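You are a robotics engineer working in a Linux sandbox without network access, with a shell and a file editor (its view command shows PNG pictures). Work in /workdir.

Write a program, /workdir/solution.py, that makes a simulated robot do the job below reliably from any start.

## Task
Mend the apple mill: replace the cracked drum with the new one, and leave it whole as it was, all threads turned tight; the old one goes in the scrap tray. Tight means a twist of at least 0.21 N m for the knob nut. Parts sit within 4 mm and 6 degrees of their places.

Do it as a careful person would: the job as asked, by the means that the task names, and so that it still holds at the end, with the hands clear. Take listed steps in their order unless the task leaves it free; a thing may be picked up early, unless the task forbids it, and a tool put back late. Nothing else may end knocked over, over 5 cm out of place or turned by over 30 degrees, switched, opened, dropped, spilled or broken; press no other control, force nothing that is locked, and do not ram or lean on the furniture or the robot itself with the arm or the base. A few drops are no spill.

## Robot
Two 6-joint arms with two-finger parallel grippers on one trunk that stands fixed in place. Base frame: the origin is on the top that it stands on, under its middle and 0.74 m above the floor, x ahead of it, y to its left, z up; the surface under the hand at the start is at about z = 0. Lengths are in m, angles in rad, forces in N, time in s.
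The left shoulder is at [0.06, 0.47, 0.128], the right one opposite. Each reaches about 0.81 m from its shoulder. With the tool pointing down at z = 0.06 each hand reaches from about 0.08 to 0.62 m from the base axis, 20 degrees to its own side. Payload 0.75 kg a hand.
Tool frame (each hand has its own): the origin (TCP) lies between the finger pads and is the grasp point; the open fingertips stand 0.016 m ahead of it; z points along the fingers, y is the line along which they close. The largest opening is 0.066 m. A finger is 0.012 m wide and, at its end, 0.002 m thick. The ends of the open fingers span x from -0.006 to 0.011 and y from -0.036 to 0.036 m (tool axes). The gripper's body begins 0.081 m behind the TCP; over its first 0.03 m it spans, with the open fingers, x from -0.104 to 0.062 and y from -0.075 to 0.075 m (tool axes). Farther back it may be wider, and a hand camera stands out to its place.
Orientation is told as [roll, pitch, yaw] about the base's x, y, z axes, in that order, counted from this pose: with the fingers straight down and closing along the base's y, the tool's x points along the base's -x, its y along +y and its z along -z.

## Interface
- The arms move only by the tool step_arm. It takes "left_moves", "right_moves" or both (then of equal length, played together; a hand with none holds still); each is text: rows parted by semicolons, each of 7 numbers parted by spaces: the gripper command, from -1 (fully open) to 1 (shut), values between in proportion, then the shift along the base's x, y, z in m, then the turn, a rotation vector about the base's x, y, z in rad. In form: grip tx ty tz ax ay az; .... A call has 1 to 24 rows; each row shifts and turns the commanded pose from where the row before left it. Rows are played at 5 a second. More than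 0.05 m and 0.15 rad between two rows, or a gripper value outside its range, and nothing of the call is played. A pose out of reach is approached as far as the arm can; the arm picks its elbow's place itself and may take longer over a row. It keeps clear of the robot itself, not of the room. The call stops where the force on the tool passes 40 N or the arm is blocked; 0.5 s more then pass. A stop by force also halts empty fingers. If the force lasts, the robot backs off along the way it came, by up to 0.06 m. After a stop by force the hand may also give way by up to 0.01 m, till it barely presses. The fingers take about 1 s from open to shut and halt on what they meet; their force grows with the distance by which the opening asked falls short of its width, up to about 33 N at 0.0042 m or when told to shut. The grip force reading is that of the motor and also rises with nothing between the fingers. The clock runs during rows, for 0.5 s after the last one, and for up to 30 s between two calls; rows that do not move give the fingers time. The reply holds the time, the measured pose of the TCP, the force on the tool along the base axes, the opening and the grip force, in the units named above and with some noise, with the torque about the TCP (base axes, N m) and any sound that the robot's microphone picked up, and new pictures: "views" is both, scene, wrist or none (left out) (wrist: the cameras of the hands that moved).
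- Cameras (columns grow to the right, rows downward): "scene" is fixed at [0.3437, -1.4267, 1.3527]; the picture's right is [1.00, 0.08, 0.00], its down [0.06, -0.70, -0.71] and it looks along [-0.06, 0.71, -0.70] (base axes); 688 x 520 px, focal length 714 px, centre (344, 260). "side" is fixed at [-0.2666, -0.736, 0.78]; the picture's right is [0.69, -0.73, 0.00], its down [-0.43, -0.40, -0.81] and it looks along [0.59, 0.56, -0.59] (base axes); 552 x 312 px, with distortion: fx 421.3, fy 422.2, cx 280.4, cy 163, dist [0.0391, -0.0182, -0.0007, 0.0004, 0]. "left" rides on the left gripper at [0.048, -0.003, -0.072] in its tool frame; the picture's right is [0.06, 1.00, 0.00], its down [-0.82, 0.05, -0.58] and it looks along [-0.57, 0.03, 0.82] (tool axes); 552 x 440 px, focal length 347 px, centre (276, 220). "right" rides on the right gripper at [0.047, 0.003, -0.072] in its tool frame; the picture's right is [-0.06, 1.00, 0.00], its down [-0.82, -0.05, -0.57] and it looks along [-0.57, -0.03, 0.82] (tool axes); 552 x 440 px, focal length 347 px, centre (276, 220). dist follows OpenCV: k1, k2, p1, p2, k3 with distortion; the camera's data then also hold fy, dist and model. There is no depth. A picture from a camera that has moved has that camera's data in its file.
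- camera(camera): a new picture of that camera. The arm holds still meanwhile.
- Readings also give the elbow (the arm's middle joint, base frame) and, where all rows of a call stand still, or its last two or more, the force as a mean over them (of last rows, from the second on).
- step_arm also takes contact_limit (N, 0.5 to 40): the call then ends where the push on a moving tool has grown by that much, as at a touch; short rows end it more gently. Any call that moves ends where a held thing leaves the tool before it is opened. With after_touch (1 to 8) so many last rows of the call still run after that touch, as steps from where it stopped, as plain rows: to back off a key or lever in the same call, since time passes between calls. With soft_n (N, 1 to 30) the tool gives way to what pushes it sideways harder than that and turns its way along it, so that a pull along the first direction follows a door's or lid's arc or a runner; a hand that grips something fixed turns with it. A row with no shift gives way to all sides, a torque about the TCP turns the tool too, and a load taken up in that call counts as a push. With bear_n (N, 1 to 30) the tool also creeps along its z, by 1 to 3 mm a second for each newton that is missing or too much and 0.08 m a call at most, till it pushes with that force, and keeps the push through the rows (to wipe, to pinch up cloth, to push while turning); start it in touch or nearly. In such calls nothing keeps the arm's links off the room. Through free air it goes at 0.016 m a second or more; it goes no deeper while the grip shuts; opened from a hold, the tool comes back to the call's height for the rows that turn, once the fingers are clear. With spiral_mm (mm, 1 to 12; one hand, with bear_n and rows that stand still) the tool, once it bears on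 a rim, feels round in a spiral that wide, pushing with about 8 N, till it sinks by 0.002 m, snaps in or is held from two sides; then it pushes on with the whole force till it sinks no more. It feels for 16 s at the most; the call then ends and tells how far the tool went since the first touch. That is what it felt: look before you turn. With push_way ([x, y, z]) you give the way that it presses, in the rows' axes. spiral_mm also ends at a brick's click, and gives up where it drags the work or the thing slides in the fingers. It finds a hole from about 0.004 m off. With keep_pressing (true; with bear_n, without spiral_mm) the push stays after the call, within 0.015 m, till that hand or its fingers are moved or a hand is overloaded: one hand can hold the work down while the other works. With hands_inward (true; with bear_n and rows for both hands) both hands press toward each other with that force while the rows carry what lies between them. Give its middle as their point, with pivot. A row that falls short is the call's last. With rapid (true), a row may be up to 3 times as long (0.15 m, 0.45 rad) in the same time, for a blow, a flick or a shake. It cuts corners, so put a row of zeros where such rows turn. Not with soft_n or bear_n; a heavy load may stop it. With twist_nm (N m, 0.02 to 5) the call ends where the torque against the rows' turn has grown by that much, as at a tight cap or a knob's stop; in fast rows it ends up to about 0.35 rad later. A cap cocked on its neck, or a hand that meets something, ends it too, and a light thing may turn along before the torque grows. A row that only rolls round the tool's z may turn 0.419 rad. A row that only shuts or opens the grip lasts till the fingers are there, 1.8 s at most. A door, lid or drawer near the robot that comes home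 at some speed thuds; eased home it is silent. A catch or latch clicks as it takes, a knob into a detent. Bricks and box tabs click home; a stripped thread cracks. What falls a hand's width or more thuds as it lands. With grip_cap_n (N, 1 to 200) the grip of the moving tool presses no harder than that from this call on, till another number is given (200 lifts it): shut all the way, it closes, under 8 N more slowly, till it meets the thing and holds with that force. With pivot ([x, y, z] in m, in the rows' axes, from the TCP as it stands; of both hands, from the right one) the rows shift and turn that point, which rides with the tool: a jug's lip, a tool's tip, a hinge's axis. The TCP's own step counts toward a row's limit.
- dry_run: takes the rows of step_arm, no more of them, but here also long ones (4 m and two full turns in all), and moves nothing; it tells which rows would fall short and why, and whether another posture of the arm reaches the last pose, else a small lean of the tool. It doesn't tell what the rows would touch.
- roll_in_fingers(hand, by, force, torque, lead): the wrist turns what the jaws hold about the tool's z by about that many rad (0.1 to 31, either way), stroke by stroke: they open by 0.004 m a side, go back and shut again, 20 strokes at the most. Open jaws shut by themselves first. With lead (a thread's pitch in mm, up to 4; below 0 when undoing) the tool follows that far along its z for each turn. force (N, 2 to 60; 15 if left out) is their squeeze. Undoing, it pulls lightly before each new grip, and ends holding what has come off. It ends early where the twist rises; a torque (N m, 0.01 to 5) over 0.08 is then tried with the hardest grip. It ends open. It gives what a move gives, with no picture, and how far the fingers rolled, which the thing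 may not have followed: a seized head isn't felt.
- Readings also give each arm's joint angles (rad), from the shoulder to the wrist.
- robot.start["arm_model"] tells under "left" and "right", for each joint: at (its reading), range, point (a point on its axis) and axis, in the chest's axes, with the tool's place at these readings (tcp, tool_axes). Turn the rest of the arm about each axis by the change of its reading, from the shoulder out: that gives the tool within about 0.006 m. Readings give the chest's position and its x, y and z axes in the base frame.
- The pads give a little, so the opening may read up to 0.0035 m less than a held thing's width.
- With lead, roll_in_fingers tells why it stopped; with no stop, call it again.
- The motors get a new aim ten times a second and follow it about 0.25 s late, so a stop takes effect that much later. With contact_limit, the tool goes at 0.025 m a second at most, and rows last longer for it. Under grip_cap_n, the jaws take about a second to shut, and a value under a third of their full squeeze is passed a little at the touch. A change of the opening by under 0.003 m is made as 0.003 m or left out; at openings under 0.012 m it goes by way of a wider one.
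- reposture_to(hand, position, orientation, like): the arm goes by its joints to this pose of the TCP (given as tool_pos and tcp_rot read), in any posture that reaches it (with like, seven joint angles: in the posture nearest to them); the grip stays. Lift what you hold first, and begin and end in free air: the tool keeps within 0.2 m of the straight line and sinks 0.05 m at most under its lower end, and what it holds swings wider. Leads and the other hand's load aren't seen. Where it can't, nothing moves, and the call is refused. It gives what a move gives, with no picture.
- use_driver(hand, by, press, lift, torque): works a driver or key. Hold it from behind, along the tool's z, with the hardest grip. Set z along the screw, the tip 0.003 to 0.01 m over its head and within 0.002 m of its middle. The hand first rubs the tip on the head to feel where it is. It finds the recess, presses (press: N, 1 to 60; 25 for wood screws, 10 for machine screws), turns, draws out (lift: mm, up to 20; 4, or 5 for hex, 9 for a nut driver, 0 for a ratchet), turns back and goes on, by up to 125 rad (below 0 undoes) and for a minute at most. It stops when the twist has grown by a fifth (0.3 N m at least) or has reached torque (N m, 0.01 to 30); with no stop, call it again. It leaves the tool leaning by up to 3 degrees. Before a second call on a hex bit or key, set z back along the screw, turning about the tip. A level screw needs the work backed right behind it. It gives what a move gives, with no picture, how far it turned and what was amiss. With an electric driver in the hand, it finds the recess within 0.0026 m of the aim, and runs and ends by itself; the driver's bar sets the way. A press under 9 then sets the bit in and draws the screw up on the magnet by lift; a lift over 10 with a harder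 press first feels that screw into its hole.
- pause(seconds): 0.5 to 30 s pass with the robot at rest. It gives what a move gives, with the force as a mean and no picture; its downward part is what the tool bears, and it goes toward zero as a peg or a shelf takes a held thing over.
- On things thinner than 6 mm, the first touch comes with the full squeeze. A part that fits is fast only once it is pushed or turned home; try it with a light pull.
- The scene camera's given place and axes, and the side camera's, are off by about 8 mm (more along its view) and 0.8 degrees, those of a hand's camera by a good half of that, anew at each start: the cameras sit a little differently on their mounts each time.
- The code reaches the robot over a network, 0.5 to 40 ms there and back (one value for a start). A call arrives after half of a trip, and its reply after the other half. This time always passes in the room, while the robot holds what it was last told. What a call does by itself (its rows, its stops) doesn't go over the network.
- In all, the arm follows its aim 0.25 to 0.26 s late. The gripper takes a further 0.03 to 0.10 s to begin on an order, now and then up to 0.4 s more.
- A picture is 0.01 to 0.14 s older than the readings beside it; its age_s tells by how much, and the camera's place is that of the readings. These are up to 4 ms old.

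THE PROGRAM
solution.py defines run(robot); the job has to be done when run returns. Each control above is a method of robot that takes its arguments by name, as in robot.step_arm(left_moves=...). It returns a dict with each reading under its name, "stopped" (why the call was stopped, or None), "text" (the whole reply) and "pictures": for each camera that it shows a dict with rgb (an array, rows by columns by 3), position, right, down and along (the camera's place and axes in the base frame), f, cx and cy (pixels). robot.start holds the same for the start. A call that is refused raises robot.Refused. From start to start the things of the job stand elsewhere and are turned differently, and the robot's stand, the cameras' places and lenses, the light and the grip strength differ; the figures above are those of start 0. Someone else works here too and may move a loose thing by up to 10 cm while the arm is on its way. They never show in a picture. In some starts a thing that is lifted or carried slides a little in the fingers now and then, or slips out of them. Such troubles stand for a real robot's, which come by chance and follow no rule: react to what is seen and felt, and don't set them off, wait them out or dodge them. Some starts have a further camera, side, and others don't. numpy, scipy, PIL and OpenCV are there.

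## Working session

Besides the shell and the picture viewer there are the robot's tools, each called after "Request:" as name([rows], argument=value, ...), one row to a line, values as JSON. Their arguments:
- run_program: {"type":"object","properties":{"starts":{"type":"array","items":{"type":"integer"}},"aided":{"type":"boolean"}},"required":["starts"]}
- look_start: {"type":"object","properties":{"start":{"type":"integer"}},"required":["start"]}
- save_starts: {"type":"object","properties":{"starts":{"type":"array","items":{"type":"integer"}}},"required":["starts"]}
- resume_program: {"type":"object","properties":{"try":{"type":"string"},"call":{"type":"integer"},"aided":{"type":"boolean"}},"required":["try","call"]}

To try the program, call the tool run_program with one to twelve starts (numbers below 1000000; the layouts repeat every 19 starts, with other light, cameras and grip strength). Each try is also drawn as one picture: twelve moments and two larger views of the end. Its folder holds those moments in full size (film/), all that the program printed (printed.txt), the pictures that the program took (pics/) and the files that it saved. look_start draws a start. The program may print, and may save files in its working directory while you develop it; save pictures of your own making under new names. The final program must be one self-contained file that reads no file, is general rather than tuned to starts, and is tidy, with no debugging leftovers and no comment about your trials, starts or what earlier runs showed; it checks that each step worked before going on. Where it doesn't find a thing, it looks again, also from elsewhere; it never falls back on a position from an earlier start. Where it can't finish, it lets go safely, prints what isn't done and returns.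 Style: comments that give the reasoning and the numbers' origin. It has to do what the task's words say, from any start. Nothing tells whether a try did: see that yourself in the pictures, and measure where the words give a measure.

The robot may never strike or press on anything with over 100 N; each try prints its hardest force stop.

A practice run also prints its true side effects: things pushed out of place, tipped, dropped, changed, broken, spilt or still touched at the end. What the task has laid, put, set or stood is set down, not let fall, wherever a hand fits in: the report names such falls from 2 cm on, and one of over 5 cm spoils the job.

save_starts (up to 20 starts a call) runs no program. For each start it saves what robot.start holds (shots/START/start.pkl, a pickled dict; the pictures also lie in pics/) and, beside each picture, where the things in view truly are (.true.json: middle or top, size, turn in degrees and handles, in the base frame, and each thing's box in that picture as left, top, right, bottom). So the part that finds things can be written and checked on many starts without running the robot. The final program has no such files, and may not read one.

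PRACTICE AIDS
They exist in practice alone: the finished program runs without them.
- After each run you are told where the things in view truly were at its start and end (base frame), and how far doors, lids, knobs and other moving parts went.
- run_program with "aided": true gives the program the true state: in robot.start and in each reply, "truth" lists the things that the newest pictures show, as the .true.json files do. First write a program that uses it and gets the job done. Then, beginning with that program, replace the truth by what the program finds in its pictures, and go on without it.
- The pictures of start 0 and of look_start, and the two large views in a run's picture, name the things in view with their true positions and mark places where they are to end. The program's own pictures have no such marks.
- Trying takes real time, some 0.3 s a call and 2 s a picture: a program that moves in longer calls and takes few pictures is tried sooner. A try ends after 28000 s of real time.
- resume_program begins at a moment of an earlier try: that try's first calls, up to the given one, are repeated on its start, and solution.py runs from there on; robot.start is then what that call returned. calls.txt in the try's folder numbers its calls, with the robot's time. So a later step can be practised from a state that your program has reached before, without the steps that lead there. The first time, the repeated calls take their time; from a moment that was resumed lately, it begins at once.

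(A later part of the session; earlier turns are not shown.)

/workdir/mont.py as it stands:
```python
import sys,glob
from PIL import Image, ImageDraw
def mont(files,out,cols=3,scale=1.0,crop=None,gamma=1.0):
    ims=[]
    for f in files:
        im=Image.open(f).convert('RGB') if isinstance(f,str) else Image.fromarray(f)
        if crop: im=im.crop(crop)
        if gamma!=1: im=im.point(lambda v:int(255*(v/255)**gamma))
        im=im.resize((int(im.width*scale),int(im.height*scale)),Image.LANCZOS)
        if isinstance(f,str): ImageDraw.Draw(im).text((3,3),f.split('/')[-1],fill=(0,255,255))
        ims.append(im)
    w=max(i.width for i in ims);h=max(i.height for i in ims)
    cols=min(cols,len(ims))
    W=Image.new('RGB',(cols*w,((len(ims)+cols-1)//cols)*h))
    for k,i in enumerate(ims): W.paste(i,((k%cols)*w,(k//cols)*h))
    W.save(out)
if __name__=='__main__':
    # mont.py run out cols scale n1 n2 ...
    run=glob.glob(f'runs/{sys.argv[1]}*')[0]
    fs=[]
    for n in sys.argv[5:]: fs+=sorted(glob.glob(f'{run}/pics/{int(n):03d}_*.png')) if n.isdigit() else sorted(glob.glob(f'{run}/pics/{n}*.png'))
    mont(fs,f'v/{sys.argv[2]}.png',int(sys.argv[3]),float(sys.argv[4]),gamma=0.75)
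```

```bash
cd /workdir && cat src/g_work.py; cat harness.py exp16.py
```

```text
# ------------------------------------------------------------------ handling

PITCH = 1.25          # of the studs' thread, by how far a nut rises in a turn
THREAD = 8.0          # how far a nut rises before it is free
STROKE = 2.75         # the wrist rolls so far to either side: seven of the head's eight lobes in all
# The task asks for 0.21 N m.  The reading holds up to 0.1 N m of the wrist's own friction, and the
# lobes begin to slip in the fingers from about 0.4 N m on.
TIGHT = 0.42
# Where a part is tried next if it does not go in: the same spot once more, then round about it.
FEELING = [(0, 0)] * 2 + [(size * np.cos(angle), size * np.sin(angle)) for size in (1.0, 1.9)
                          for angle in np.array([0, 180, 90, 270, 45, 225, 135, 315]) * DEG]


class Mechanic(Watcher):
    """Takes parts out of their places and puts them into others."""

    # -- taking

    def pick(self, thing, arm, grasp):
        origin = thing.place or TABLE_TOP
        arm.open_to(WIDEST)
        self.travel(arm, arm.within_reach(thing.pose @ grasp @ pose(-HOVER * Z)))
        self.watch(arm, thing)
        arm.open_to(thing.kind.opening)
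        arm.slide(arm.within_reach(thing.pose @ grasp @ pose(-16 * Z)), 7)
        self.watch(arm, thing)
        if thing in self.nuts and thing.place:
            self.unscrew(arm, thing)
        else:
            tool = thing.pose @ grasp
            arm.slide(tool, 4)
            arm.settle(tool, tool[:3, 2], 0.7)
            # The pads centre the part between them; the rest of the hand's miss stays.
            miss = (inv(arm.tool) @ tool)[:3, 3] * (1, 0, 1)
            self.close_on(arm, thing)
            self.hold(arm, thing, pose(miss) @ inv(grasp))
        self.withdraw(arm, origin)

    @staticmethod
    def close_on(arm, thing, force=200):
        arm.open_to(0, grip_cap_n=force)
        if not thing.kind.width[0] < arm.opening < thing.kind.width[1]:
            found = arm.opening
            arm.open_to(thing.kind.opening)
            raise Trouble(f"the fingers closed to {found:.0f} mm, which is not the {thing.name}'s width")

    @staticmethod
    def hold(arm, thing, gripped):
        arm.held, thing.holder, thing.pose, thing.gripped = thing, arm, gripped, gripped

    @staticmethod
    def withdraw(arm, place):
        """Draws the held part straight out of a place, or lifts it off the table."""
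        thing = arm.held
        left = 20 if place.host is None else place.depth + 6 + (thing.where - place.seat)[:3, 3] @ place.inward
        goal = arm.within_reach(shifted(arm.tool, -max(left, 0) * place.inward))
        arm.slide(goal, 4, free=False)
        if (arm.tool - goal)[:3, 3] @ place.inward > 7:
            raise Stopped(f"the {thing.name} does not come free")
        thing.place = None

    # -- putting

    def put(self, thing, place, arm, local, twin):
        thing.pose, thing.gripped = thing.pose @ inv(twin), thing.gripped @ inv(twin)
        first = place.origin @ local

        def goal(back=0.0, aside=0.0):
            where = place.origin @ local
            return pose(where[:3, 3] + aside - back * place.inward, (where if place.turning else first)[:3, :3])

        self.travel(arm, arm.within_reach(goal(place.depth + 25) @ inv(thing.pose)))
        self.watch(arm, place.host)
        if thing in self.nuts and place.host:
            self.start_thread(arm, place, goal)
            self.screw(arm, thing)
        else:
            (self.set_down if place.tip is None else self.insert)(arm, place, goal)
            if thing is self.wheel and self.in_mill(place.host):
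                self.turn_upright(arm, place.host)
            # Easing the push first keeps the hand from springing at the part as it opens.
            arm.follow([arm.q], 2, free=False)
            self.let_go(arm)
        self.back_off(arm)
        self.check(arm, thing, place, goal)

    def line_up(self, arm, place, goal, back, aside):
        """Holds the part's tip before its seat until a look finds it there."""
        thing = arm.held
        for _ in range(3):
            tool = goal(back, aside) @ inv(thing.pose)
            if apart(tool, arm.tool)[0] > 5:
                arm.slide(tool, 4)
            arm.settle(tool, place.inward, 0.35, apply(thing.pose, place.tip or (0, 0, 0)))
            self.watch(arm, place.host)
            miss = apply(thing.where - goal(back, aside), place.tip or (0, 0, 0))
            if np.linalg.norm(np.cross(miss, place.inward)) < (0.5 if place.tip else 1.0) and apart(thing.where, goal())[1] < 1.5:
                return

    def set_down(self, arm, place, goal):
        """Lowers the held part until the hand stays behind its aim."""
        thing = arm.held
        if place.host:
            self.line_up(arm, place, goal, place.depth + 4, 0)
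            thing.place = place
        arm.slide(goal(10) @ inv(thing.pose), 4)
        for back in (4, 0, -4, -8, -12):
            tool = goal(back) @ inv(thing.pose)
            arm.slide(tool, 2, free=False)
            if (tool - arm.tool)[:3, 3] @ place.inward > 3:
                return
        raise Trouble(f"nothing bears the {thing.name}")

    def insert(self, arm, place, goal):
        """Pushes the held part home in short steps with a look after each: a part that catches
        gives way in the fingers long before the soft arm feels it."""
        thing, level = arm.held, place.depth
        for aside in FEELING @ np.linalg.svd([place.inward])[2][1:]:
            if level > place.depth - 3:
                self.line_up(arm, place, goal, place.depth + 4, aside)
            else:
                arm.slide(goal(level + 4, aside) @ inv(thing.pose), 2, free=False)
            thing.place = place
            for back in (*np.arange(level - 6, 3, -9), -place.push):
                arm.slide(goal(back, aside) @ inv(thing.pose), 2, free=False)
                self.watch(arm, place.host)
                level = apply(goal() - thing.where, place.tip) @ place.inward
                if level > max(back + 3.5, 2.2):
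                    break
            else:
                return
            level = min(level, place.depth)
        raise Trouble(f"the {thing.name} does not go in")

    def turn_upright(self, arm, drum):
        """The wheel went on as the square happened to stand; this brings its handle down."""
        for _ in range(4):
            roll = turn_of(drum.pose[:3, :3]) @ Y
            if abs(roll) < 2.5 * DEG:
                return
            centre, start = drum.pose[:3, 3], arm.tool
            arm.follow([arm.joints_for(pose(centre, turn(-Y * roll * share)) @ shifted(start, -centre))
                        for share in np.linspace(0.2, 1, 5)], 2, free=False)
            drum.pose = drum.pose @ pose(rotation=turn(Y * change_to(arm.tool, start)[4] / 2))
            self.watch(arm, drum)

    @staticmethod
    def let_go(arm):
        thing = arm.held
        thing.pose, thing.holder, arm.held = thing.where, None, None
        arm.open_to(thing.kind.opening)

    @staticmethod
    def back_off(arm):
        arm.slide(arm.within_reach(arm.tool @ pose(-HOVER * Z)), 7)
        arm.open_to(WIDEST)

    def check(self, arm, thing, place, goal):
        """Sees that a part has stayed where it was put."""
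        if not self.watch(arm, place.host, thing):
            self.inspect(thing)
        if self.in_mill(thing) and not self.is_home(thing):
            self.inspect(thing)
            if not self.is_home(thing):
                raise Trouble(f"the {thing.name} is not home")

    # -- the knob nuts

    @staticmethod
    def roll(arm, angle, lead=0.0, step=0.39, **options):
        """Rolls the wrist, clockwise from above, and goes down by `lead` mm a turn."""
        change = arm.joints_for(shifted(arm.tool, -lead * angle / (2 * np.pi) * Z)) - arm.joints_for(arm.tool)
        change[5] = -arm.side * angle
        arm.play([arm.aim + change * share for share in np.linspace(0, 1, 1 + int(np.ceil(abs(angle) / step)))[1:]], **options)

    def grip_nut(self, arm, nut, rise, roll, force=200):
        """Winds the open fingers back to `roll` and shuts them on a nut that stands `rise` above its seat.
        The height is reckoned and not taken from the hand, which would creep down on the hopper."""
        self.roll(arm, roll + arm.side * arm.aim[5])
        tool = above(nut.place.seat[:3, 3] + (rise + NUT_GRIP) * Z)
        tool = tool @ turned(Z, (roll + arm.side * arm.joints_for(tool)[5]) / DEG)
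        if apart(tool, arm.tool)[0] > 6:
            arm.slide(tool, 4)
        arm.settle(tool, -Z, 1.2, tries=3)
        self.close_on(arm, nut, force)

    @staticmethod
    def comes_off(arm):
        """A light pull: 6 mm of aim are about 20 N.  The hand goes back if the nut holds."""
        aim, height = arm.aim, arm.tool[2, 3]
        arm.slide(shifted(arm.tool, 6 * Z), 4, free=False)
        if arm.tool[2, 3] - height > 3:
            return True
        arm.play([aim])
        return False

    def unscrew(self, arm, nut):
        rise = float(np.clip((nut.pose - nut.place.seat)[2, 3], 0, THREAD))
        for _ in range(14):
            self.grip_nut(arm, nut, rise, STROKE)
            self.roll(arm, -2 * STROKE, PITCH)
            rise = min(rise + PITCH * STROKE / np.pi, THREAD)
            if self.comes_off(arm):
                return self.hold(arm, nut, inv(NUT_KIND.grasps[0]))
            arm.open_to(42)
        raise Trouble("a knob nut does not come off")

    def start_thread(self, arm, place, goal):
        """Sets the held nut on its stud and turns it until it holds against a pull."""
        nut = arm.held
        self.roll(arm, -STROKE + arm.side * arm.aim[5])
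        for aside in FEELING[:10] @ np.eye(3)[:2]:
            yaw = turned(Z, yaw_of(nut.where) / DEG)
            self.line_up(arm, place, lambda *where: goal(*where) @ yaw, place.depth + 5, aside)
            nut.place = place
            tool = goal(THREAD - 2.5, aside) @ yaw @ inv(nut.pose)
            arm.slide(tool, 2, free=False)
            # With its foot on the stud, a nut that sits askew swivels straight in the fingers.
            arm.slide(nudged(tool, np.r_[(goal(0, aside) - tool)[:2, 3], 0, swing(tool[:3, 2], -Z)]), 2, free=False)
            self.roll(arm, 2 * STROKE, PITCH)
            if not self.comes_off(arm):
                return self.let_go(arm)
            self.roll(arm, -2 * STROKE)
        raise Trouble("a knob nut does not take the thread")

    def screw(self, arm, nut):
        """Runs a nut down with a light grip until it bears, then tightens it with the full one."""
        rise = THREAD - PITCH * STROKE / np.pi
        for _ in range(12):
            self.grip_nut(arm, nut, rise, -STROKE, 15)
            try:
                self.roll(arm, 2 * STROKE, PITCH, 0.39 if rise > 2.5 else 0.23, twist_nm=0.15)
            except Stopped:
                arm.open_to(42)
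                if self.tighten(arm, nut, rise):
                    nut.pose = nut.place.seat
                    return
            arm.open_to(42)
            rise = max(rise - PITCH * STROKE / np.pi, 0)
        raise Trouble("a knob nut does not come tight")

    def tighten(self, arm, nut, rise):
        """The wrist's motor gives 9 N m for each rad that it is kept from its aim, so steps of
        0.012 rad raise the twist by 0.1 N m at most."""
        self.grip_nut(arm, nut, rise, 0)
        for _ in range(60):
            self.roll(arm, 0.012 if arm.torque[2] > 0.12 else 0.03)
            if arm.torque[2] > TIGHT:
                self.roll(arm, -0.03)
                arm.open_to(42)
                return True
        return False

    # -- whole moves

    def bring(self, thing, place=None):
        """Gets a part from wherever it is to a place, or to a free spot on the table."""
        for _ in range(10):
            try:
                for unsure in (thing, place and place.host):
                    if unsure and not unsure.sure:
                        self.inspect(unsure)
                if thing.holder is None:
                    self.pick(thing, *self.plan(thing, place)[1:3])
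                target, arm, _, local, twin = self.plan(thing, place)
                self.put(thing, target, arm, local, twin)
                if place in (None, target):
                    return
            except Trouble as trouble:
                print(f"Trying again: {trouble}.")
                self.recover(trouble)
        raise Trouble(f"the {thing.name} could not be put in its place")

    def plan(self, thing, place):
        """The next move toward a place: straight there if it can be, else to the table for a new grip."""
        for target in ([place] if place else []) + [self.free_table(thing)]:
            choice = self.choose(thing, target)
            if choice:
                return target, *choice
        raise Trouble(f"no arm can take the {thing.name} where it is to go")

    def recover(self, trouble):
        """Gets the hands into a state from which a move can be begun again."""
        for arm in self.arms:
            thing = arm.held
            if thing and arm.opening < 0.6 * thing.kind.width[0]:
                self.let_go(arm)
                self.back_off(arm)
                self.search(thing)
            elif thing and thing.place:
                self.withdraw(arm, thing.place)
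        if isinstance(trouble, Lost):
            self.search(trouble.thing)

    def steps(self):
        """The job in the leaflet's order backwards, and then forwards with the new drum."""
        # The block has a slot for the wheel and a pocket for the ring, which keep both upright.
        slot = Place(self.block, [pose((0, -27.55, 54.7)) @ turned(Y, roll) for roll in range(-45, 46, 15)], 14, tip=(0, 0, -50))
        pocket = Place(self.block, [pose((0, 19.75, 27.5))], 4)
        tray = Place(self.tray, [pose((0, 0, 27.5)) @ side @ pose(17 * Y) @ roll for side in turns(Z, 180) for roll in turns(Y, 15, 90)], 21)
        return [*((part, None) for part in (*self.nuts, self.hopper)),
                (self.wheel, slot), (self.ring, pocket), *((cap, None) for cap in self.caps),
                (self.old_drum, tray), (self.new_drum, self.old_drum.place),
                *((cap, cap.place) for cap in self.caps),
                *((part, replace(part.place, host=self.new_drum)) for part in (self.ring, self.wheel)),
                *((part, part.place) for part in (self.hopper, *self.nuts))]


# ---- dev harness (never part of the final file)
import pickle, base64, zlib, time, io, traceback
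np.set_printoptions(precision=1, suppress=True, linewidth=220)
class Proxy:
    def __init__(s, robot, n=0): s._r, s.n, s.start, s.Refused, s.log, s.truth, s.t = robot, n, robot.start, robot.Refused, [], {}, 0; s.note(robot.start)
    def note(s, r):
        if r.get('truth'):
            for k in {t['name'] for t in r['truth']}: s.truth[k] = [t for t in r['truth'] if t['name'] == k]
            s.fresh = r['truth']
        s.last = r; s.t = r.get('t', s.t)
    def __getattr__(s, k):
        f = getattr(s._r, k)
        def g(**a):
            s.n += 1
            r = f(**a); s.note(r)
            odd = [l for l in r['text'].split('\n') if l and not l.startswith(('t:', 'left_', 'right_', 'chest', 'truth', 'stops so far')) and 'joints allow' not in l]
            if k != 'camera' and (odd or r['stopped']): say('   !!', k, r['stopped'], ' | '.join(odd)[:400])
            return r
        return g
RB = [None]; LOG = []
def say(*a): LOG.append('%d ' % RB[0].n + ' '.join(map(str, a))); open('log.txt', 'a').write(LOG[-1] + '\n')
_print = print
def print(*a): say('PRINT', *a); _print(RB[0].n, *a)
class _P(pickle.Pickler):
    def persistent_id(s, o):
        if isinstance(o, Proxy): return 'robot'
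        if isinstance(o, (Shape, Kind)) or o is SAME:
            for k, v in globals().items():
                if v is o: return 'g:' + k
        if isinstance(o, type) and globals().get(o.__name__) is o and o.__module__ == Arm.__module__: return 'g:' + o.__name__
        if isinstance(o, dict) and 'pictures' in o: return 'start'
        if isinstance(o, View): return 'none'
def checkpoint(name, state):
    b = io.BytesIO(); _P(b).dump(state); open(f'ck_{name}_{RB[0].n}.pkl', 'wb').write(b.getvalue()); say('CHECKPOINT', name)
def restore(robot):
    class U(pickle.Unpickler):
        def persistent_load(s, k): return robot if k == 'robot' else robot.start if k == 'start' else None if k == 'none' else globals()[k[2:]]
    robot.n = STATE_N
    return U(io.BytesIO(zlib.decompress(base64.b64decode(STATE)))).load()
def d6(c): return np.r_[c[:3], c[3:] / DEG]
def f1(v): return '[' + ' '.join('%.1f' % x for x in np.ravel(v)) + ']'
def p6(t): return f1(np.r_[t[:3, 3], Rotation.from_matrix(t[:3, :3]).as_euler('xyz') / DEG])
M = [None]
def truth_of(thing, near):
    """true centre in the mill frame (aided runs)"""
    name = {'hopper': 'wooden hopper'}.get(thing.name, thing.name)
    ts = [t for t in getattr(RB[0], 'fresh', []) if t['name'] == name and 'centre' in t]
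    if not ts or M[0] is None: return ''
    c = apply(near, thing.kind.shape.middle); t = min(ts, key=lambda t: np.linalg.norm(np.array(t['centre']) * 1000 - M[0] - c))
    return 'err %s y%s t%s' % (f1(c - np.array(t['centre']) * 1000 + M[0]), t['yaw'], t.get('tilt'))
def wrap(cls, name, before=None, after=None):
    f = getattr(cls, name)
    def g(self, *a, **k):
        st = before(self, *a, **k) if before else None
        r = f(self, *a, **k)
        if after: after(self, r, st, *a, **k)
        return r
    setattr(cls, name, g)
CUR = {}; FITS = []
def flush_view():
    if CUR: pickle.dump(dict(CUR, camera=CUR['view'].camera, doubt=CUR['view'].doubt, view=None), open('view_%04d_%s.pkl' % (CUR['n'], CUR['arm']), 'wb'))
def _looked(arm, view, st):
    CUR.clear(); CUR.update(view=view, n=RB[0].n, png=cv2.imencode('.png', view.rgb)[1], f=view.f, centre=view.centre, blind=np.packbits(view.blind), tint=arm.tint, arm=arm.name, tool=arm.tool, opening=arm.opening, q=arm.q, marks=[], fits=[], truth=RB[0].last.get('truth'), m=M[0]); flush_view()
wrap(Arm, 'look', after=_looked)
_locate = locate
def locate(view, shape, where, cov, others=(), tries=3):
    s = _locate(view, shape, where, cov, others, tries); FITS.append((s, where, cov, shape, others)); return s
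def shape_name(shape): return next((k for k, v in globals().items() if v is shape), None)
def note_fit(view, fit, pose_now):
    s, where, cov, shape, others = fit
    if CUR.get('view') is view:
        CUR['marks'].append(Outline(view, shape, pose_now, others, gap=6).pixels)
        CUR['fits'].append(dict(shape=shape_name(shape), where=where, cov=cov, pose=pose_now, merit=s.merit, others=[(shape_name(o), w) for o, w in others])); flush_view()
def _milled(b, r, st, arm, view):
    s = FITS[-1][0]; say('  mill', arm.name[0], 'ok' if r else 'NO', '%.2f/%d' % (s.share, s.count), 'jump', f1(d6(change_to(arm.tool, st)))); note_fit(view, FITS[-1], SAME if r else s.pose); FITS.clear()
wrap(Watcher, 'sight_mill', lambda b, arm, view: arm.tool, _milled)
def _followed(b, r, st, view, thing, spins=(SAME,)):
    u = max(FITS[:-1], key=lambda f: f[0].merit); w = FITS[-1][0]
    ref = thing.holder.tool[:3, :3] if thing.holder else np.eye(3); c = change_to(thing.where, st).reshape(2, 3) @ ref
    say('  %s %s' % ('held' if thing.holder else 'see', thing.name), 'ok' if r else 'NO', '%.2f/%d %.2f' % (u[0].merit, u[0].count, w.merit), 'WIDE' if w.merit > u[0].merit + .08 else '', 'd', f1(d6(c.ravel())), truth_of(thing, thing.where), ' '.join('%.2f' % f[0].merit for f in FITS[:-1]) if len(spins) > 1 else '')
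    note_fit(view, u, thing.where if r else u[0].pose); FITS.clear()
wrap(Watcher, 'follow', lambda b, view, thing, *a: (FITS.clear(), thing.where)[1], _followed)
def _fitted(b, r, st, shape, *a):
    say('  find', shape_name(shape), None if r is None else p6(r), ' '.join('%.2f' % f[0].merit for f in FITS)); FITS.clear()
wrap(Watcher, 'best_fit', lambda *a: FITS.clear(), _fitted)
def _chose(b, r, st, thing, place, *a, **k):
    if r is None: return say(' choose', thing.name, 'NONE')
    arm, grasp, local, twin = r[:4]; g = place.origin @ local @ twin @ grasp; s = thing.where @ grasp
    say(' choose', thing.name, arm.name, 'from', p6(s), 'e%.1f' % arm.effort(s), 'to', p6(g), 'e%.1f' % arm.effort(g), '%.1fs' % (time.process_time() - st))
wrap(Bench, 'choose', lambda *a, **k: time.process_time(), _chose)
wrap(Bench, 'go', after=lambda b, r, st, arm, goal: say('  went', arm.name[0], p6(goal), 'miss', f1(d6(change_to(arm.tool, goal)))))
def begin(robot):
    robot = RB[0] = Proxy(robot)
    h = robot.truth.get('wooden hopper')
    if h and not STATE: M[0] = np.array(h[0]['centre']) * 1000 * [1, 1, 0]
    return robot
wrap(Mechanic,'close_on',after=lambda arm,r,st,thing,*a:say('  closed %.1f'%arm.opening,'F %.0f'%arm.squeeze)); Mechanic.close_on=staticmethod(Mechanic.close_on)
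wrap(Arm,'slide',after=lambda arm,r,st,goal,speed=6,free=True:None if free else say('  push miss',f1(d6(change_to(arm.tool,goal))),'F',f1(arm.force)))
wrap(Mechanic,'roll',after=lambda arm,r,st,angle,*a,**k:say('  roll %.3f'%angle,'tq %.2f lag %.3f z %.1f open %.1f'%(arm.torque[2],arm.aim[5]-arm.q[5],arm.tool[2,3],arm.opening),f1(arm.force)) if arm.grip>0 else None); Mechanic.roll=staticmethod(Mechanic.roll)
def print(*a): say('PRINT', *a)
def run(robot):
    robot=begin(robot); t0=time.process_time(); k=-1
    try:
        if STATE: b,M[0],k0,steps=restore(robot)
        else: b=Mechanic(robot); b.survey(); k0=0; steps=b.steps()
        for k,(part,place) in enumerate(steps):
            if k<k0: continue
            checkpoint('s%02d'%k,(b,M[0],k,steps)); say('STEP',k,part.name,'t',robot.t)
            b.bring(part,place)
        for a in b.arms: b.rest(a)
        print('DONE t',robot.t,'cpu %.0f'%(time.process_time()-t0)); _print('DONE')
    except Exception as e: print('FAILED step',k,traceback.format_exc()[-600:]); _print('FAILED',k,e)
```

```bash
cd /workdir && cat an.py | head -40; cat mv.py; cat lib.py | head -60; ls runs/036_start2 | head -5; grep -h PRINT runs/036_start*/log.txt | head -60
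```

```text
# an.py RUN what : statistics over logs
import sys,re,glob,numpy as np,collections
np.set_printoptions(precision=1,suppress=True,linewidth=200)
run,what=sys.argv[1:3]
R=re.compile(r'^(\d+)\s+(held|see) (.*?) (ok|NO) ([\d.]+)/(\d+) ([\d.]+) (WIDE)?\s*d \[(.*?)\](?: err \[(.*?)\] y(\S+) t(\S+))?')
st=collections.defaultdict(list)
for d in sorted(glob.glob(f'runs/{run}*')):
    step=None
    try: lines=open(d+'/log.txt').read().split('\n')
    except: continue
    for l in lines:
        m=re.match(r'\d+ STEP (\d+)',l)
        if m: step=int(m[1])
        m=R.match(l)
        if not m: continue
        dd=np.array(m[9].split(),float); err=np.array(m[10].split(),float) if m[10] else None
        tag=d.split('start')[1]+'/s%s '%step
        if what=='wide' and m[4]=='ok' and (m[8] or abs(dd[:3]).max()>4): print(tag,l[:130])
        if what=='no' and m[4]=='NO': print(tag,l[:130])
        st[(m[2],m[3])].append((float(m[5]),m[4]=='ok',*(err if err is not None else [np.nan]*3)))
if what=='stat':
    for k,v in sorted(st.items()):
        v=np.array(v); print(k,len(v),'NO',int((v[:,1]==0).sum()),'merit pct',np.percentile(v[:,0]*100,[2,10,50]),'err mean',np.nanmean(v[:,2:],0),'sd',np.nanstd(v[:,2:],0))
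# mv.py COLS SCALE RUNPREFIX start:n ...   -> v/a.png   (n = call number, or a part of the file name)
import sys
from lib import *
from mont import mont
ims=[]
for a in sys.argv[4:]:
    s,ns=a.split(':')
    for n in ns.split(','):
        v=loadview(f'{sys.argv[3]}_start{s}',n); ims.append(label(overlay(v,v.d.get('marks',[]),float(sys.argv[2])),s+'/'+v.name))
mont(ims,'v/a.png',int(sys.argv[1]))
import glob,os
_d=os.path.dirname(os.path.abspath(__file__))
for _f in sorted(glob.glob(_d+'/src/*.py')): exec(compile(open(_f).read(),_f,'exec'))
np.set_printoptions(precision=2,suppress=True,linewidth=200)
import json,pickle,time
from PIL import Image
def loadpic(path):
    c=json.load(open(path+'.json')); c['rgb']=np.array(Image.open(path+'.png').convert('RGB')); return c
def overlay(view,outs,scale=2,crop=None,gamma=0.7):
    im=(255*(view.rgb/255.)**gamma).astype(np.uint8); im=cv2.resize(im,None,fx=scale,fy=scale,interpolation=cv2.INTER_CUBIC)
    cols=[(0,255,255),(255,0,255),(0,255,0),(60,60,255),(255,255,255)]
    for k,o in enumerate(outs):
        px=o if isinstance(o,np.ndarray) else o.pixels
        for p in px:
            q=(p+.5)*scale-.5; cv2.circle(im,(int(q[0]*8),int(q[1]*8)),8,cols[k%5],-1,cv2.LINE_AA,3)
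    if crop: im=im[int(crop[1]*scale):int(crop[3]*scale),int(crop[0]*scale):int(crop[2]*scale)]
    return im

def loadview(run,n,tint=None):
    f=sorted(glob.glob(f'{_d}/runs/{run}/view_{int(n):04d}_*.pkl') or glob.glob(f'{_d}/runs/{run}*/view_{int(n):04d}_*.pkl'))[0]; d=pickle.load(open(f,'rb'))
    rgb=cv2.imdecode(d['png'],1); C=d['camera']
    v=View(dict(rgb=rgb,f=d['f'],cx=d['centre'][0]+.5,cy=d['centre'][1]+.5,position=C[:3,3]/1000,right=C[:3,0],down=C[:3,1],along=C[:3,2]),np.r_[d.get('tint',(0,0)),0][:3] if tint is None else tint); v.camera=C
    v.blind=np.unpackbits(d['blind'])[:v.blind.size].reshape(v.blind.shape)>0; v.d=d; v.name=f.split('/')[-1][5:-4]
    return v
def d6(c): return np.r_[c[:3], c[3:] / DEG]
def label(im,t):
    im=np.ascontiguousarray(im); cv2.putText(im,t,(4,14),0,.5,(0,255,255),1); return im
calls.txt
ck_s00_60.pkl
ck_s01_129.pkl
ck_s02_206.pkl
ck_s03_232.pkl
496 PRINT Trying again: the bearing cap does not come free.
909 PRINT DONE t 1865.9 cpu 172
862 PRINT Trying again: the knob nut is not where it was.
935 PRINT FAILED step 14 un_path>.Lost: the knob nut is not where it was
1009 PRINT DONE t 2085.8 cpu 195
520 PRINT Trying again: the bearing cap has slipped out of the fingers.
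863 PRINT DONE t 1837.0 cpu 184
534 PRINT Trying again: the bearing cap does not come free.
970 PRINT DONE t 2018.2 cpu 186
512 PRINT Trying again: the bearing cap is not home.
936 PRINT DONE t 2004.3 cpu 199
952 PRINT DONE t 1988.8 cpu 187
425 PRINT Trying again: the cracked drum is not where it was.
703 PRINT Trying again: the spacer ring is not where it was.
779 PRINT FAILED step 11 h>.Lost: the spacer ring is not where it was
860 PRINT DONE t 1817.6 cpu 174
```

```bash
cd /workdir && awk '/STEP 3 /,/STEP 4 /' runs/036_start2/log.txt | cut -c1-220 | head -70
```

```text
232 STEP 3 handwheel t 505.6
236   went r [-26.1 -228.5 107.2 180.0 10.0 90.0] miss [-1.1 -0.2 -0.3 0.2 -0.2 0.2]
237   see slotted block ok 0.90/241 0.90  d [0.9 -0.1 -0.1 -0.7 0.1 -0.3] err [-0.2 0.0 -0.1] y-90.0 t0 0.90 0.70
237  choose handwheel right from [-12.4 -91.2 136.3 180.0 0.0 180.0] e0.0 to [-37.6 -288.3 101.3 -179.3 -0.1 179.9] e0.2 0.1s
241   went r [-12.4 -91.2 186.3 180.0 0.0 180.0] miss [0.2 0.3 0.3 -0.1 0.0 0.0]
242   mill r ok 0.82/250 jump [0.2 -0.3 -0.7 0.1 -0.2 -0.0]
242   see handwheel ok 0.83/163 0.84  d [0.1 0.4 -1.0 0.3 -0.5 0.1] err [0.1 0.2 -1.0] y90.0 t90 
245   mill r ok 0.77/205 jump [-0.0 0.2 0.1 -0.0 0.0 -0.0]
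245   see handwheel ok 0.80/174 0.81  d [-0.3 0.2 0.6 -0.3 -0.4 -0.1] err [-0.2 0.4 -0.4] y90.0 t90 
247   closed 11.5 F 33
248   push miss [-1.1 0.5 -0.4 -0.2 -0.2 0.1] F [4.0 8.2 -0.4]
248  choose handwheel right from [-14.2 -118.4 134.1 180.0 1.1 -179.9] e0.0 to [-37.5 -288.4 100.4 -179.3 -0.1 179.9] e0.2 0.0s
251   went r [-37.4 -287.9 139.4 -179.3 -0.1 179.9] miss [0.1 0.1 1.2 0.0 -0.1 0.1]
252   held handwheel ok 0.68/109 0.69  d [0.4 0.1 -0.1 0.3 -1.1 0.2] err [-1.4 0.8 0.5] y-139.0 t89 
252   see slotted block ok 0.59/51 0.59  d [-0.0 -0.3 0.8 0.8 -0.1 -0.0] err [-0.3 -0.3 0.8] y-90.0 t0 
257   held handwheel ok 0.67/107 0.72  d [0.1 0.1 -0.0 -0.1 -0.0 -0.0] err [-0.4 1.0 1.0] y169.0 t90 
257   see slotted block ok 0.69/57 0.80 WIDE d [-0.3 -0.6 2.0 -0.0 0.1 0.1] err [-0.6 -0.9 2.7] y-90.0 t0 
260   held handwheel ok 0.72/133 0.71  d [-1.5 -0.2 2.4 -0.6 1.7 -0.4] err [0.8 0.2 -1.5] y172.0 t90 
260   see slotted block ok 0.72/59 0.71  d [0.5 0.8 -2.2 0.0 -0.0 0.1] err [-0.2 -0.1 0.5] y-90.0 t0 
266   held handwheel ok 0.73/116 0.71  d [1.6 0.1 -2.4 0.7 -2.0 0.4] err [-1.2 0.2 1.1] y-110.0 t90 
266   see slotted block ok 0.73/52 0.74  d [-0.2 -0.4 0.8 0.0 -0.0 0.0] err [-0.4 -0.5 1.3] y-90.0 t0 
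267   push miss [-0.3 0.9 4.7 0.7 -0.7 0.4] F [-8.1 -5.2 20.9]
268   held handwheel ok 0.75/121 0.73  d [-1.4 -1.1 2.7 0.4 3.1 -0.1] err [0.6 -0.6 -2.1] y175.0 t90 
268   see slotted block ok 0.77/55 0.78  d [0.2 -0.4 -0.2 -0.0 0.0 -0.0] err [-0.2 -0.9 1.1] y-90.0 t0 
269   push miss [3.7 3.6 9.4 1.2 -1.2 0.4] F [0.2 0.9 22.7]
270   held handwheel ok 0.61/104 0.86 WIDE d [5.2 -2.1 -6.0 3.7 -0.6 1.6] err [-1.9 0.4 0.5] y-136.0 t88 
270   see slotted block ok 0.76/54 0.77  d [-0.3 0.1 0.1 0.0 0.0 -0.0] err [-0.5 -0.8 1.2] y-90.0 t0 
273   held handwheel ok 0.88/135 0.86  d [-0.1 0.1 -0.3 -0.2 -0.7 0.1] err [-1.7 -0.5 0.8] y166.0 t91 
273   see slotted block ok 0.83/57 0.83  d [0.2 -0.1 -0.1 0.0 -0.0 -0.1] err [-0.3 -0.8 1.2] y-90.0 t0 
274   push miss [-0.1 -0.2 0.3 0.3 0.2 0.3] F [0.6 1.2 2.4]
275   held handwheel ok 0.87/134 0.86  d [0.1 0.0 0.0 0.0 -0.1 0.0] err [-1.7 0.4 0.8] y168.0 t91 
275   see slotted block ok 0.86/63 0.86  d [-0.1 0.2 0.1 0.0 0.0 0.0] err [-0.4 -0.6 1.3] y-90.0 t0 
276   push miss [-0.1 0.2 1.5 0.3 -0.2 0.2] F [-0.8 -1.4 6.7]
277   held handwheel ok 0.83/135 0.86  d [-0.6 -0.4 -0.2 0.5 -2.3 0.2] err [-2.0 -0.1 0.5] y167.0 t91 
277   see slotted block ok 0.85/64 0.86  d [1.5 -0.2 0.1 -0.0 -0.0 0.3] err [-0.9 -0.8 1.4] y-90.0 t0 
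282   see slotted block ok 0.74/85 0.74  d [0.2 0.4 -0.4 0.0 0.1 0.2] err [-0.6 -0.4 1.0] y-90.0 t0 
282   see handwheel ok 0.82/153 0.84  d [0.9 0.6 0.6 -0.1 2.2 0.4] err [-1.2 -0.5 1.9] y-178.0 t90 
282 CHECKPOINT s04
282 STEP 4 spacer ring t 603.8
```

```bash
cd /workdir && for s in 3 7 12; do echo "== $s"; awk '/STEP 3 /,/STEP 4 /' runs/036_start$s/log.txt | awk '/closed/{f=1} f' | cut -c1-150 | head -75; done
```

```text
== 3
259   closed 11.5 F 33
260   push miss [-1.4 0.7 0.2 -0.1 0.1 0.0] F [4.5 11.1 -0.2]
260  choose handwheel right from [-12.2 -117.8 135.9 -179.6 0.3 180.0] e0.0 to [-37.2 -290.4 100.2 -180.0 -0.2 -179.9] e0.0 0.0s
262   went r [-37.0 -290.3 139.2 -180.0 -0.2 -179.9] miss [0.4 -1.0 1.0 -0.0 0.1 0.3]
263   held handwheel ok 0.79/131 0.79  d [0.4 0.5 -0.2 -0.4 0.2 -0.2] err [0.2 0.2 1.0] y132.0 t91 
263   see slotted block ok 0.67/56 0.67  d [2.1 0.3 0.9 0.0 -0.2 0.1] err [0.7 -0.5 0.1] y-90.0 t0 
266   held handwheel ok 0.73/120 0.74  d [0.0 -0.2 0.7 0.2 -0.5 0.1] err [0.7 -0.3 0.9] y156.0 t90 
266   see slotted block ok 0.67/53 0.68  d [-0.3 0.3 0.1 0.0 0.0 0.0] err [0.4 -0.3 0.2] y-90.0 t0 
272   held handwheel ok 0.75/123 0.75  d [0.0 0.0 -0.1 -0.0 0.0 -0.0] err [0.4 -0.3 -0.0] y151.0 t91 
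272   see slotted block ok 0.70/60 0.70  d [0.1 -0.1 -0.1 0.0 0.0 -0.0] err [0.5 -0.3 0.1] y-90.0 t0 
273   push miss [0.5 2.6 5.7 0.2 -0.5 0.3] F [-0.9 1.4 16.7]
274   held handwheel ok 0.77/132 0.80  d [0.6 -1.4 -0.1 1.8 0.8 0.4] err [0.6 0.2 0.8] y-136.0 t89 
274   see slotted block ok 0.59/48 0.56  d [0.0 -0.4 0.5 -0.0 -0.2 -0.2] err [0.5 -0.7 0.5] y-90.0 t0 
281   held handwheel ok 0.75/128 0.74  d [0.0 0.2 0.0 -0.2 0.0 -0.0] err [0.1 -0.6 0.1] y138.0 t91 
281   see slotted block ok 0.64/49 0.64  d [0.0 0.2 -0.5 0.0 0.2 0.2] err [0.5 -0.5 0.1] y-90.0 t0 
287   held handwheel ok 0.74/126 0.81  d [0.0 0.0 0.0 -0.1 0.0 0.0] err [1.0 -0.3 0.5] y160.0 t90 
287   see slotted block ok 0.60/45 0.60  d [-0.3 -0.1 0.8 0.0 -0.1 -0.3] err [0.2 -0.5 0.9] y-90.0 t0 
289   held handwheel ok 0.75/127 0.73  d [-0.0 0.0 0.0 -0.0 -0.0 0.0] err [-0.2 0.0 0.4] y158.0 t90 
289   see slotted block ok 0.59/45 0.59  d [-0.3 0.1 -0.2 -0.0 0.1 0.2] err [-0.0 -0.5 0.7] y-90.0 t0 
290   push miss [1.1 2.4 5.6 0.9 -0.4 -0.1] F [-0.8 -0.2 16.7]
291   held handwheel ok 0.72/129 0.77  d [0.9 -1.4 -0.2 1.8 1.0 0.1] err [0.5 -0.4 0.7] y-151.0 t89 
291   see slotted block ok 0.52/47 0.52  d [0.1 -0.1 -0.1 0.0 -0.0 -0.1] err [0.0 -0.5 0.6] y-90.0 t0 
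298   held handwheel ok 0.73/133 0.78  d [0.2 0.4 0.1 -0.5 0.3 -0.0] err [0.1 -0.6 0.7] y144.0 t91 
298   see slotted block ok 0.56/52 0.55  d [0.3 -0.1 0.1 -0.0 0.0 0.1] err [0.3 -0.7 0.7] y-90.0 t0 
300   held handwheel ok 0.78/138 0.78  d [0.0 0.1 0.0 -0.0 -0.1 -0.0] err [0.7 -0.2 0.3] y-179.0 t90 
300   see slotted block ok 0.56/45 0.54  d [-0.2 0.1 0.1 0.0 -0.0 -0.0] err [0.1 -0.5 0.8] y-90.0 t0 
301   push miss [0.6 2.6 5.7 0.8 -0.3 0.1] F [-0.4 -0.3 18.1]
302   held handwheel ok 0.63/115 0.84 WIDE d [1.0 -1.5 -2.2 2.1 2.1 0.3] err [-0.1 -0.3 2.8] y-141.0 t89 
302   see slotted block ok 0.65/64 0.65  d [0.0 -0.0 -0.2 0.0 0.0 -0.0] err [0.2 -0.6 0.7] y-90.0 t0 
307   held handwheel ok 0.81/146 0.85  d [0.3 1.3 0.4 -1.8 0.4 -0.1] err [-0.3 0.2 2.0] y103.0 t92 
307   see slotted block ok 0.62/58 0.62  d [-0.2 0.0 0.4 0.0 -0.0 -0.1] err [-0.1 -0.6 1.0] y-90.0 t0 
313   held handwheel ok 0.85/148 0.85  d [0.1 0.1 0.1 -0.1 0.1 0.0] err [0.1 -0.8 2.1] y93.0 t90 
313   see slotted block ok 0.61/47 0.59  d [0.1 -0.3 0.0 -0.0 0.0 -0.0] err [-0.0 -0.9 1.0] y-90.0 t0 
319   held handwheel ok 0.84/142 0.85  d [1.0 -0.0 0.9 0.0 -2.5 -0.1] err [-0.8 -0.2 1.0] y176.0 t90 
319   see slotted block ok 0.63/46 0.63  d [-0.2 -0.1 0.5 -0.0 0.0 0.1] err [-0.2 -1.0 1.6] y-90.0 t0 
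320   push miss [-0.5 2.7 4.7 1.0 -0.5 0.0] F [-4.2 -3.5 9.3]
321   held handwheel ok 0.85/141 0.86  d [0.0 -2.4 -1.6 3.2 2.7 0.5] err [-0.5 -0.2 2.9] y-141.0 t88 
321   see slotted block ok 0.53/52 0.54  d [0.3 0.6 -0.8 -0.0 -0.0 0.0] err [0.0 -0.4 0.8] y-90.0 t0 
327   held handwheel ok 0.86/139 0.87  d [0.1 1.9 0.5 -2.5 0.2 -0.2] err [-0.2 -0.6 2.1] y104.0 t93 
327   see slotted block ok 0.75/71 0.75  d [0.1 -0.2 0.4 0.0 0.0 -0.1] err [0.2 -0.6 1.2] y-90.0 t0 
333   held handwheel ok 0.86/142 0.86  d [-0.0 0.2 0.1 -0.2 0.2 -0.0] err [0.1 -0.4 2.4] y141.0 t90 
333   see slotted block ok 0.63/52 0.63  d [-0.3 0.1 -0.2 -0.0 -0.0 0.1] err [-0.2 -0.5 1.0] y-90.0 t0 
335   held handwheel ok 0.85/140 0.84  d [-0.0 0.1 -0.0 -0.1 0.1 -0.0] err [-0.4 -0.1 1.9] y156.0 t90 
335   see slotted block ok 0.60/49 0.60  d [0.1 -0.2 -0.2 -0.0 -0.1 0.1] err [-0.0 -0.7 0.8] y-90.0 t0 
336   push miss [-0.9 -0.2 0.4 0.0 -0.2 0.1] F [0.7 -0.3 1.5]
337   held handwheel ok 0.86/137 0.86  d [0.1 0.1 -0.0 -0.2 -0.0 0.0] err [-1.0 -0.5 2.6] y114.0 t90 
337   see slotted block ok 0.62/49 0.64  d [-0.3 0.1 0.1 0.1 0.0 -0.1] err [-0.3 -0.6 1.0] y-90.0 t0 
338   push miss [0.7 0.4 3.0 0.5 -0.3 0.4] F [-2.5 -2.6 14.3]
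339   held handwheel ok 0.86/143 0.86  d [-0.0 -0.5 -0.2 0.7 -0.1 -0.1] err [-0.4 -0.6 2.8] y-101.0 t90 
339   see slotted block ok 0.60/61 0.60  d [-0.0 0.1 0.1 0.0 0.0 0.2] err [-0.3 -0.5 1.1] y-90.0 t0 
344   see slotted block ok 0.69/79 0.68  d [0.2 0.1 -0.2 -0.1 -0.0 0.1] err [-0.1 -0.3 0.9] y-90.0 t0 
344   see handwheel ok 0.83/148 0.84  d [-0.4 0.0 -0.5 0.1 -1.7 -0.1] err [-0.9 -0.6 2.2] y11.0 t90 
344 CHECKPOINT s04
344 STEP 4 spacer ring t 723.3
== 7
252   closed 11.5 F 33
253   push miss [-0.0 0.2 -0.7 -0.3 0.1 0.0] F [2.9 8.2 -0.1]
253  choose handwheel right from [12.7 -118.9 134.5 -179.9 0.5 -0.5] e0.0 to [-12.8 -290.5 101.3 179.8 -0.4 0.0] e0.3 0.0s
256   went r [-13.0 -290.3 140.3 179.8 -0.4 0.0] miss [1.9 -0.4 -0.4 -0.3 0.1 0.4]
257   held handwheel ok 0.79/132 0.80  d [0.4 0.5 -1.1 -0.6 0.2 -0.4] err [-1.1 -0.6 -0.1] y-40.0 t89 
257   see slotted block ok 0.65/71 0.66  d [-0.9 0.7 -1.6 0.2 0.1 -0.3] err [-0.7 -0.5 -1.6] y-90.0 t0 
264   held handwheel ok 0.72/121 0.74  d [0.0 -0.1 -0.1 0.1 0.2 0.1] err [-0.8 -0.7 -0.7] y20.0 t90 
264   see slotted block ok 0.61/71 0.61  d [-0.1 -0.1 0.3 0.1 -0.1 -0.2] err [-0.8 -0.6 -1.3] y-90.0 t0 
266   held handwheel ok 0.72/120 0.73  d [-0.0 0.1 0.1 -0.1 -0.0 -0.0] err [-0.6 -0.7 -0.3] y39.0 t90 
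266   see slotted block ok 0.61/62 0.61  d [0.1 0.1 -0.2 0.0 0.2 -0.1] err [-0.7 -0.6 -1.4] y-90.0 t0 
270   held handwheel ok 0.70/119 0.72  d [0.0 0.0 -0.0 -0.0 0.0 -0.0] err [-0.8 -0.4 -0.6] y44.0 t90 
270   see slotted block ok 0.60/70 0.60  d [-0.0 -0.0 0.1 0.0 -0.1 0.1] err [-0.7 -0.6 -1.3] y-90.0 t0 
271   push miss [3.6 2.7 5.2 0.8 -0.9 0.0] F [2.7 -0.7 18.2]
272   held handwheel ok 0.61/93 0.78 WIDE d [-3.2 1.9 1.4 -3.2 -4.1 -0.7] err [-1.8 -0.6 -2.8] y-148.0 t89 
272   see slotted block ok 0.67/109 0.67  d [0.0 -0.1 0.3 -0.0 -0.3 0.2] err [-0.8 -0.7 -1.0] y-90.0 t0 
273   push miss [6.5 1.9 6.0 1.0 -1.5 0.0] F [3.4 0.8 17.7]
274   held handwheel ok 0.44/72 0.70 WIDE d [-8.5 -0.1 -6.2 0.7 -6.7 -1.0] err [-1.4 0.1 -3.7] y168.0 t93 
274   see slotted block ok 0.63/82 0.67  d [-0.3 -0.1 0.3 0.1 0.6 0.1] err [-1.0 -0.8 -0.7] y-90.0 t0 
275   push miss [0.2 -0.6 -0.8 -0.0 -0.1 0.3] F [0.6 0.3 -6.6]
276   push miss [-0.3 -0.1 -0.7 -0.0 -0.2 0.6] F [-1.0 -0.5 1.2]
277   held handwheel ok 0.75/100 0.77  d [-0.2 -0.2 -1.0 0.2 -1.0 0.2] err [-1.4 -0.7 -3.2] y169.0 t91 
277   see slotted block ok 0.78/81 0.79  d [0.0 0.6 -0.4 -0.1 -0.2 0.1] err [-1.0 -0.1 -1.1] y-90.0 t0 
282   see slotted block ok 0.78/122 0.78  d [0.7 -0.2 0.2 0.1 -0.1 -0.1] err [-0.3 -0.3 -0.9] y-90.0 t0 
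282   see handwheel ok 0.81/173 0.82  d [1.2 1.1 1.4 -0.7 5.7 -0.7] err [-0.3 -0.9 -1.0] y180.0 t90 
282 CHECKPOINT s04
282 STEP 4 spacer ring t 633.0
== 12
258   closed 11.6 F 33
259   push miss [-0.6 0.8 -0.5 -0.1 0.1 -0.0] F [4.7 7.4 -1.4]
259  choose handwheel right from [10.7 -118.1 134.7 -179.9 -0.4 -0.2] e0.0 to [-14.0 -289.0 100.0 179.3 0.1 0.0] e0.2 0.0s
263   went r [-13.9 -288.5 139.0 179.3 0.1 0.0] miss [0.5 -0.3 0.3 -0.0 0.8 0.0]
264   held handwheel ok 0.83/151 0.83  d [0.4 0.3 0.3 -0.4 -0.8 0.1] err [-1.9 -0.7 -0.8] y-151.0 t89 
264   see slotted block ok 0.62/58 0.63  d [-0.3 -0.3 -0.9 0.8 -0.7 -0.1] err [-1.9 -0.9 -1.2] y-90.0 t0 
271   held handwheel ok 0.83/144 0.81  d [0.1 -0.1 -1.2 0.2 1.0 0.1] err [-1.7 -0.3 0.9] y26.0 t91 
271   see slotted block ok 0.63/73 0.63  d [0.8 -0.3 1.7 0.0 0.5 0.3] err [-1.0 -1.2 0.5] y-90.0 t0 
277   held handwheel ok 0.85/147 0.84  d [-0.0 0.0 0.3 -0.1 -0.2 -0.1] err [-2.4 -0.9 0.5] y124.0 t90 
277   see slotted block ok 0.68/83 0.69  d [-1.1 0.6 -2.0 0.0 -0.9 -0.5] err [-2.3 -0.7 -1.5] y-90.0 t0 
283   held handwheel ok 0.86/150 0.86  d [0.0 -0.1 -0.1 0.1 0.1 0.1] err [-2.5 -0.6 0.4] y23.0 t90 
283   see slotted block ok 0.71/75 0.69  d [1.0 -0.5 2.1 -0.1 0.9 0.6] err [-1.1 -1.1 0.6] y-90.0 t0 
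284   push miss [2.2 -1.0 4.3 0.7 -0.9 -0.5] F [-0.4 -4.4 13.0]
285   held handwheel ok 0.85/139 0.86  d [-1.1 -0.4 -0.7 0.6 -4.8 0.1] err [-0.9 -0.8 -0.4] y142.0 t91 
285   see slotted block ok 0.54/83 0.55  d [-0.3 -0.1 0.1 0.1 1.3 0.2] err [-1.1 -1.3 0.7] y-90.0 t0 
292   held handwheel ok 0.86/138 0.87  d [-0.3 0.1 0.1 -0.1 0.1 -0.0] err [-1.5 -0.5 0.1] y42.0 t90 
292   see slotted block ok 0.73/74 0.72  d [-0.2 0.4 -0.7 -0.0 -1.4 -0.3] err [-1.6 -0.9 0.0] y-90.0 t0 
298   held handwheel ok 0.83/133 0.82  d [0.2 -0.0 -0.1 0.0 -0.2 0.1] err [-1.6 -0.7 0.5] y22.0 t91 
298   see slotted block ok 0.62/74 0.62  d [-0.1 -0.1 -0.3 0.0 -0.2 -0.3] err [-1.8 -1.0 -0.3] y-90.0 t0 
304   held handwheel ok 0.87/137 0.86  d [-0.2 0.0 0.1 -0.0 0.1 -0.0] err [-1.4 -0.5 -0.1] y18.0 t91 
304   see slotted block ok 0.61/75 0.61  d [-0.1 0.2 -0.6 -0.0 -0.1 -0.1] err [-1.9 -0.8 -0.9] y-90.0 t0 
305   push miss [5.3 1.8 6.5 0.7 -1.4 0.2] F [1.3 0.2 16.0]
306   held handwheel ok 0.80/125 0.83  d [-3.4 0.9 -2.0 -1.1 -3.5 -0.4] err [-2.3 -0.1 0.3] y177.0 t90 
306   see slotted block ok 0.71/75 0.72  d [0.1 0.0 0.8 -0.0 0.1 0.3] err [-1.7 -0.8 -0.1] y-90.0 t0 
313   held handwheel ok 0.75/117 0.77  d [-0.1 -0.1 0.1 0.1 -0.3 0.0] err [-1.8 -0.1 0.3] y31.0 t90 
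313   see slotted block ok 0.51/61 0.52  d [-0.2 -0.3 -0.2 0.0 0.0 -0.1] err [-1.9 -1.1 -0.3] y-90.0 t0 
319   held handwheel ok 0.73/119 0.86 WIDE d [0.6 -0.0 -0.4 0.0 -0.9 0.1] err [-0.9 -0.9 1.0] y39.0 t91 
319   see slotted block ok 0.69/83 0.69  d [0.0 -0.0 0.2 -0.0 0.1 0.0] err [-1.8 -1.1 -0.1] y-90.0 t0 
325   held handwheel ok 0.82/124 0.82  d [-0.5 -0.0 -0.0 0.1 1.1 -0.0] err [-2.0 -0.4 0.8] y19.0 t91 
325   see slotted block ok 0.61/73 0.61  d [-0.4 0.1 -0.2 0.0 -0.1 -0.0] err [-2.2 -1.0 -0.3] y-90.0 t0 
326   push miss [4.7 0.9 5.2 0.6 -1.4 -0.0] F [0.9 -1.7 14.5]
327   held handwheel ok 0.84/130 0.83  d [-2.6 0.7 -1.2 -0.8 -4.4 -0.5] err [-2.2 -0.1 -0.4] y172.0 t90 
327   see slotted block ok 0.64/72 0.64  d [0.4 0.2 -0.1 -0.0 -0.1 0.0] err [-1.9 -0.8 -0.4] y-90.0 t0 
330   held handwheel ok 0.83/127 0.86  d [0.0 -0.2 -0.0 0.3 0.1 0.2] err [-2.7 -1.1 0.1] y35.0 t91 
330   see slotted block ok 0.63/67 0.64  d [-0.6 -0.5 0.2 -0.0 0.2 0.1] err [-2.4 -1.3 -0.2] y-90.0 t0 
336   held handwheel ok 0.81/124 0.81  d [0.0 0.0 0.1 -0.0 0.0 0.0] err [-1.9 -0.7 -0.5] y20.0 t90 
336   see slotted block ok 0.60/53 0.62  d [0.3 0.3 -0.5 -0.0 0.1 0.1] err [-2.1 -1.0 -0.7] y-90.0 t0 
342   held handwheel ok 0.73/112 0.74  d [0.0 -0.1 -0.0 0.2 0.1 0.1] err [-2.0 -0.6 0.1] y38.0 t91 
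342   see slotted block ok 0.50/55 0.50  d [0.0 0.1 0.5 0.0 -0.0 -0.2] err [-2.1 -1.0 -0.2] y-90.0 t0 
343   push miss [4.0 0.4 4.6 0.5 -0.8 -0.3] F [0.5 0.0 11.3]
344   held handwheel ok 0.76/110 0.84  d [-2.3 0.5 -1.8 -0.7 -4.1 -0.4] err [-2.1 -0.4 -0.5] y174.0 t90 
344   see slotted block ok 0.66/67 0.65  d [-0.2 -0.0 -0.4 -0.0 -0.1 -0.2] err [-2.3 -1.0 -0.6] y-90.0 t0 
351   held handwheel ok 0.82/111 0.76  d [0.6 -0.2 -0.5 0.3 -1.1 0.2] err [-1.4 -0.2 0.1] y42.0 t91 
351   see slotted block ok 0.66/60 0.66  d [0.2 -0.2 0.1 -0.0 0.1 0.1] err [-2.1 -1.2 -0.4] y-90.0 t0 
357   held handwheel ok 0.74/107 0.82 WIDE d [0.1 0.1 -0.1 -0.1 -0.4 -0.1] err [-2.0 -1.0 0.7] y11.0 t90 
357   see slotted block ok 0.51/52 0.51  d [-0.1 0.3 -0.1 -0.1 -0.1 -0.2] err [-2.2 -0.9 -0.5] y-90.0 t0 
363   held handwheel ok 0.76/110 0.82  d [0.2 -0.1 -0.1 0.1 -0.2 0.1] err [-1.9 -0.3 0.9] y20.0 t91 
363   see slotted block ok 0.66/61 0.67  d [-0.2 -0.2 0.2 0.1 0.1 0.3] err [-2.4 -1.2 -0.3] y-90.0 t0 
364   push miss [0.0 -0.0 -0.6 0.0 -0.1 -0.1] F [0.0 0.3 1.9]
365   held handwheel ok 0.76/111 0.77  d [-0.0 0.0 0.0 -0.0 0.0 -0.0] err [-1.6 -0.4 0.6] y12.0 t90 
365   see slotted block ok 0.67/69 0.67  d [0.0 -0.0 -0.3 -0.0 -0.1 -0.1] err [-2.4 -1.2 -0.5] y-90.0 t0 
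366   push miss [0.4 -0.5 2.4 0.1 -0.3 0.3] F [-3.4 -0.7 8.6]
367   held handwheel ok 0.76/102 0.84 WIDE d [-0.2 0.2 -0.3 -0.3 -0.6 0.0] err [-1.1 -0.4 0.6] y9.0 t90 
367   see slotted block ok 0.72/75 0.72  d [-0.2 -0.3 -0.1 0.1 -0.0 0.2] err [-2.5 -0.5 -0.7] y-90.0 t0 
372   see slotted block ok 0.74/120 0.73  d [0.7 0.0 0.1 0.1 -0.0 0.1] err [-1.9 -0.5 -0.6] y-90.0 t0 
372   see handwheel ok 0.80/155 0.79  d [-0.5 0.1 -2.4 -0.6 -3.0 -0.1] err [-1.8 -0.4 -1.7] y5.0 t90 
372 CHECKPOINT s04
372 STEP 4 spacer ring t 770.7
```

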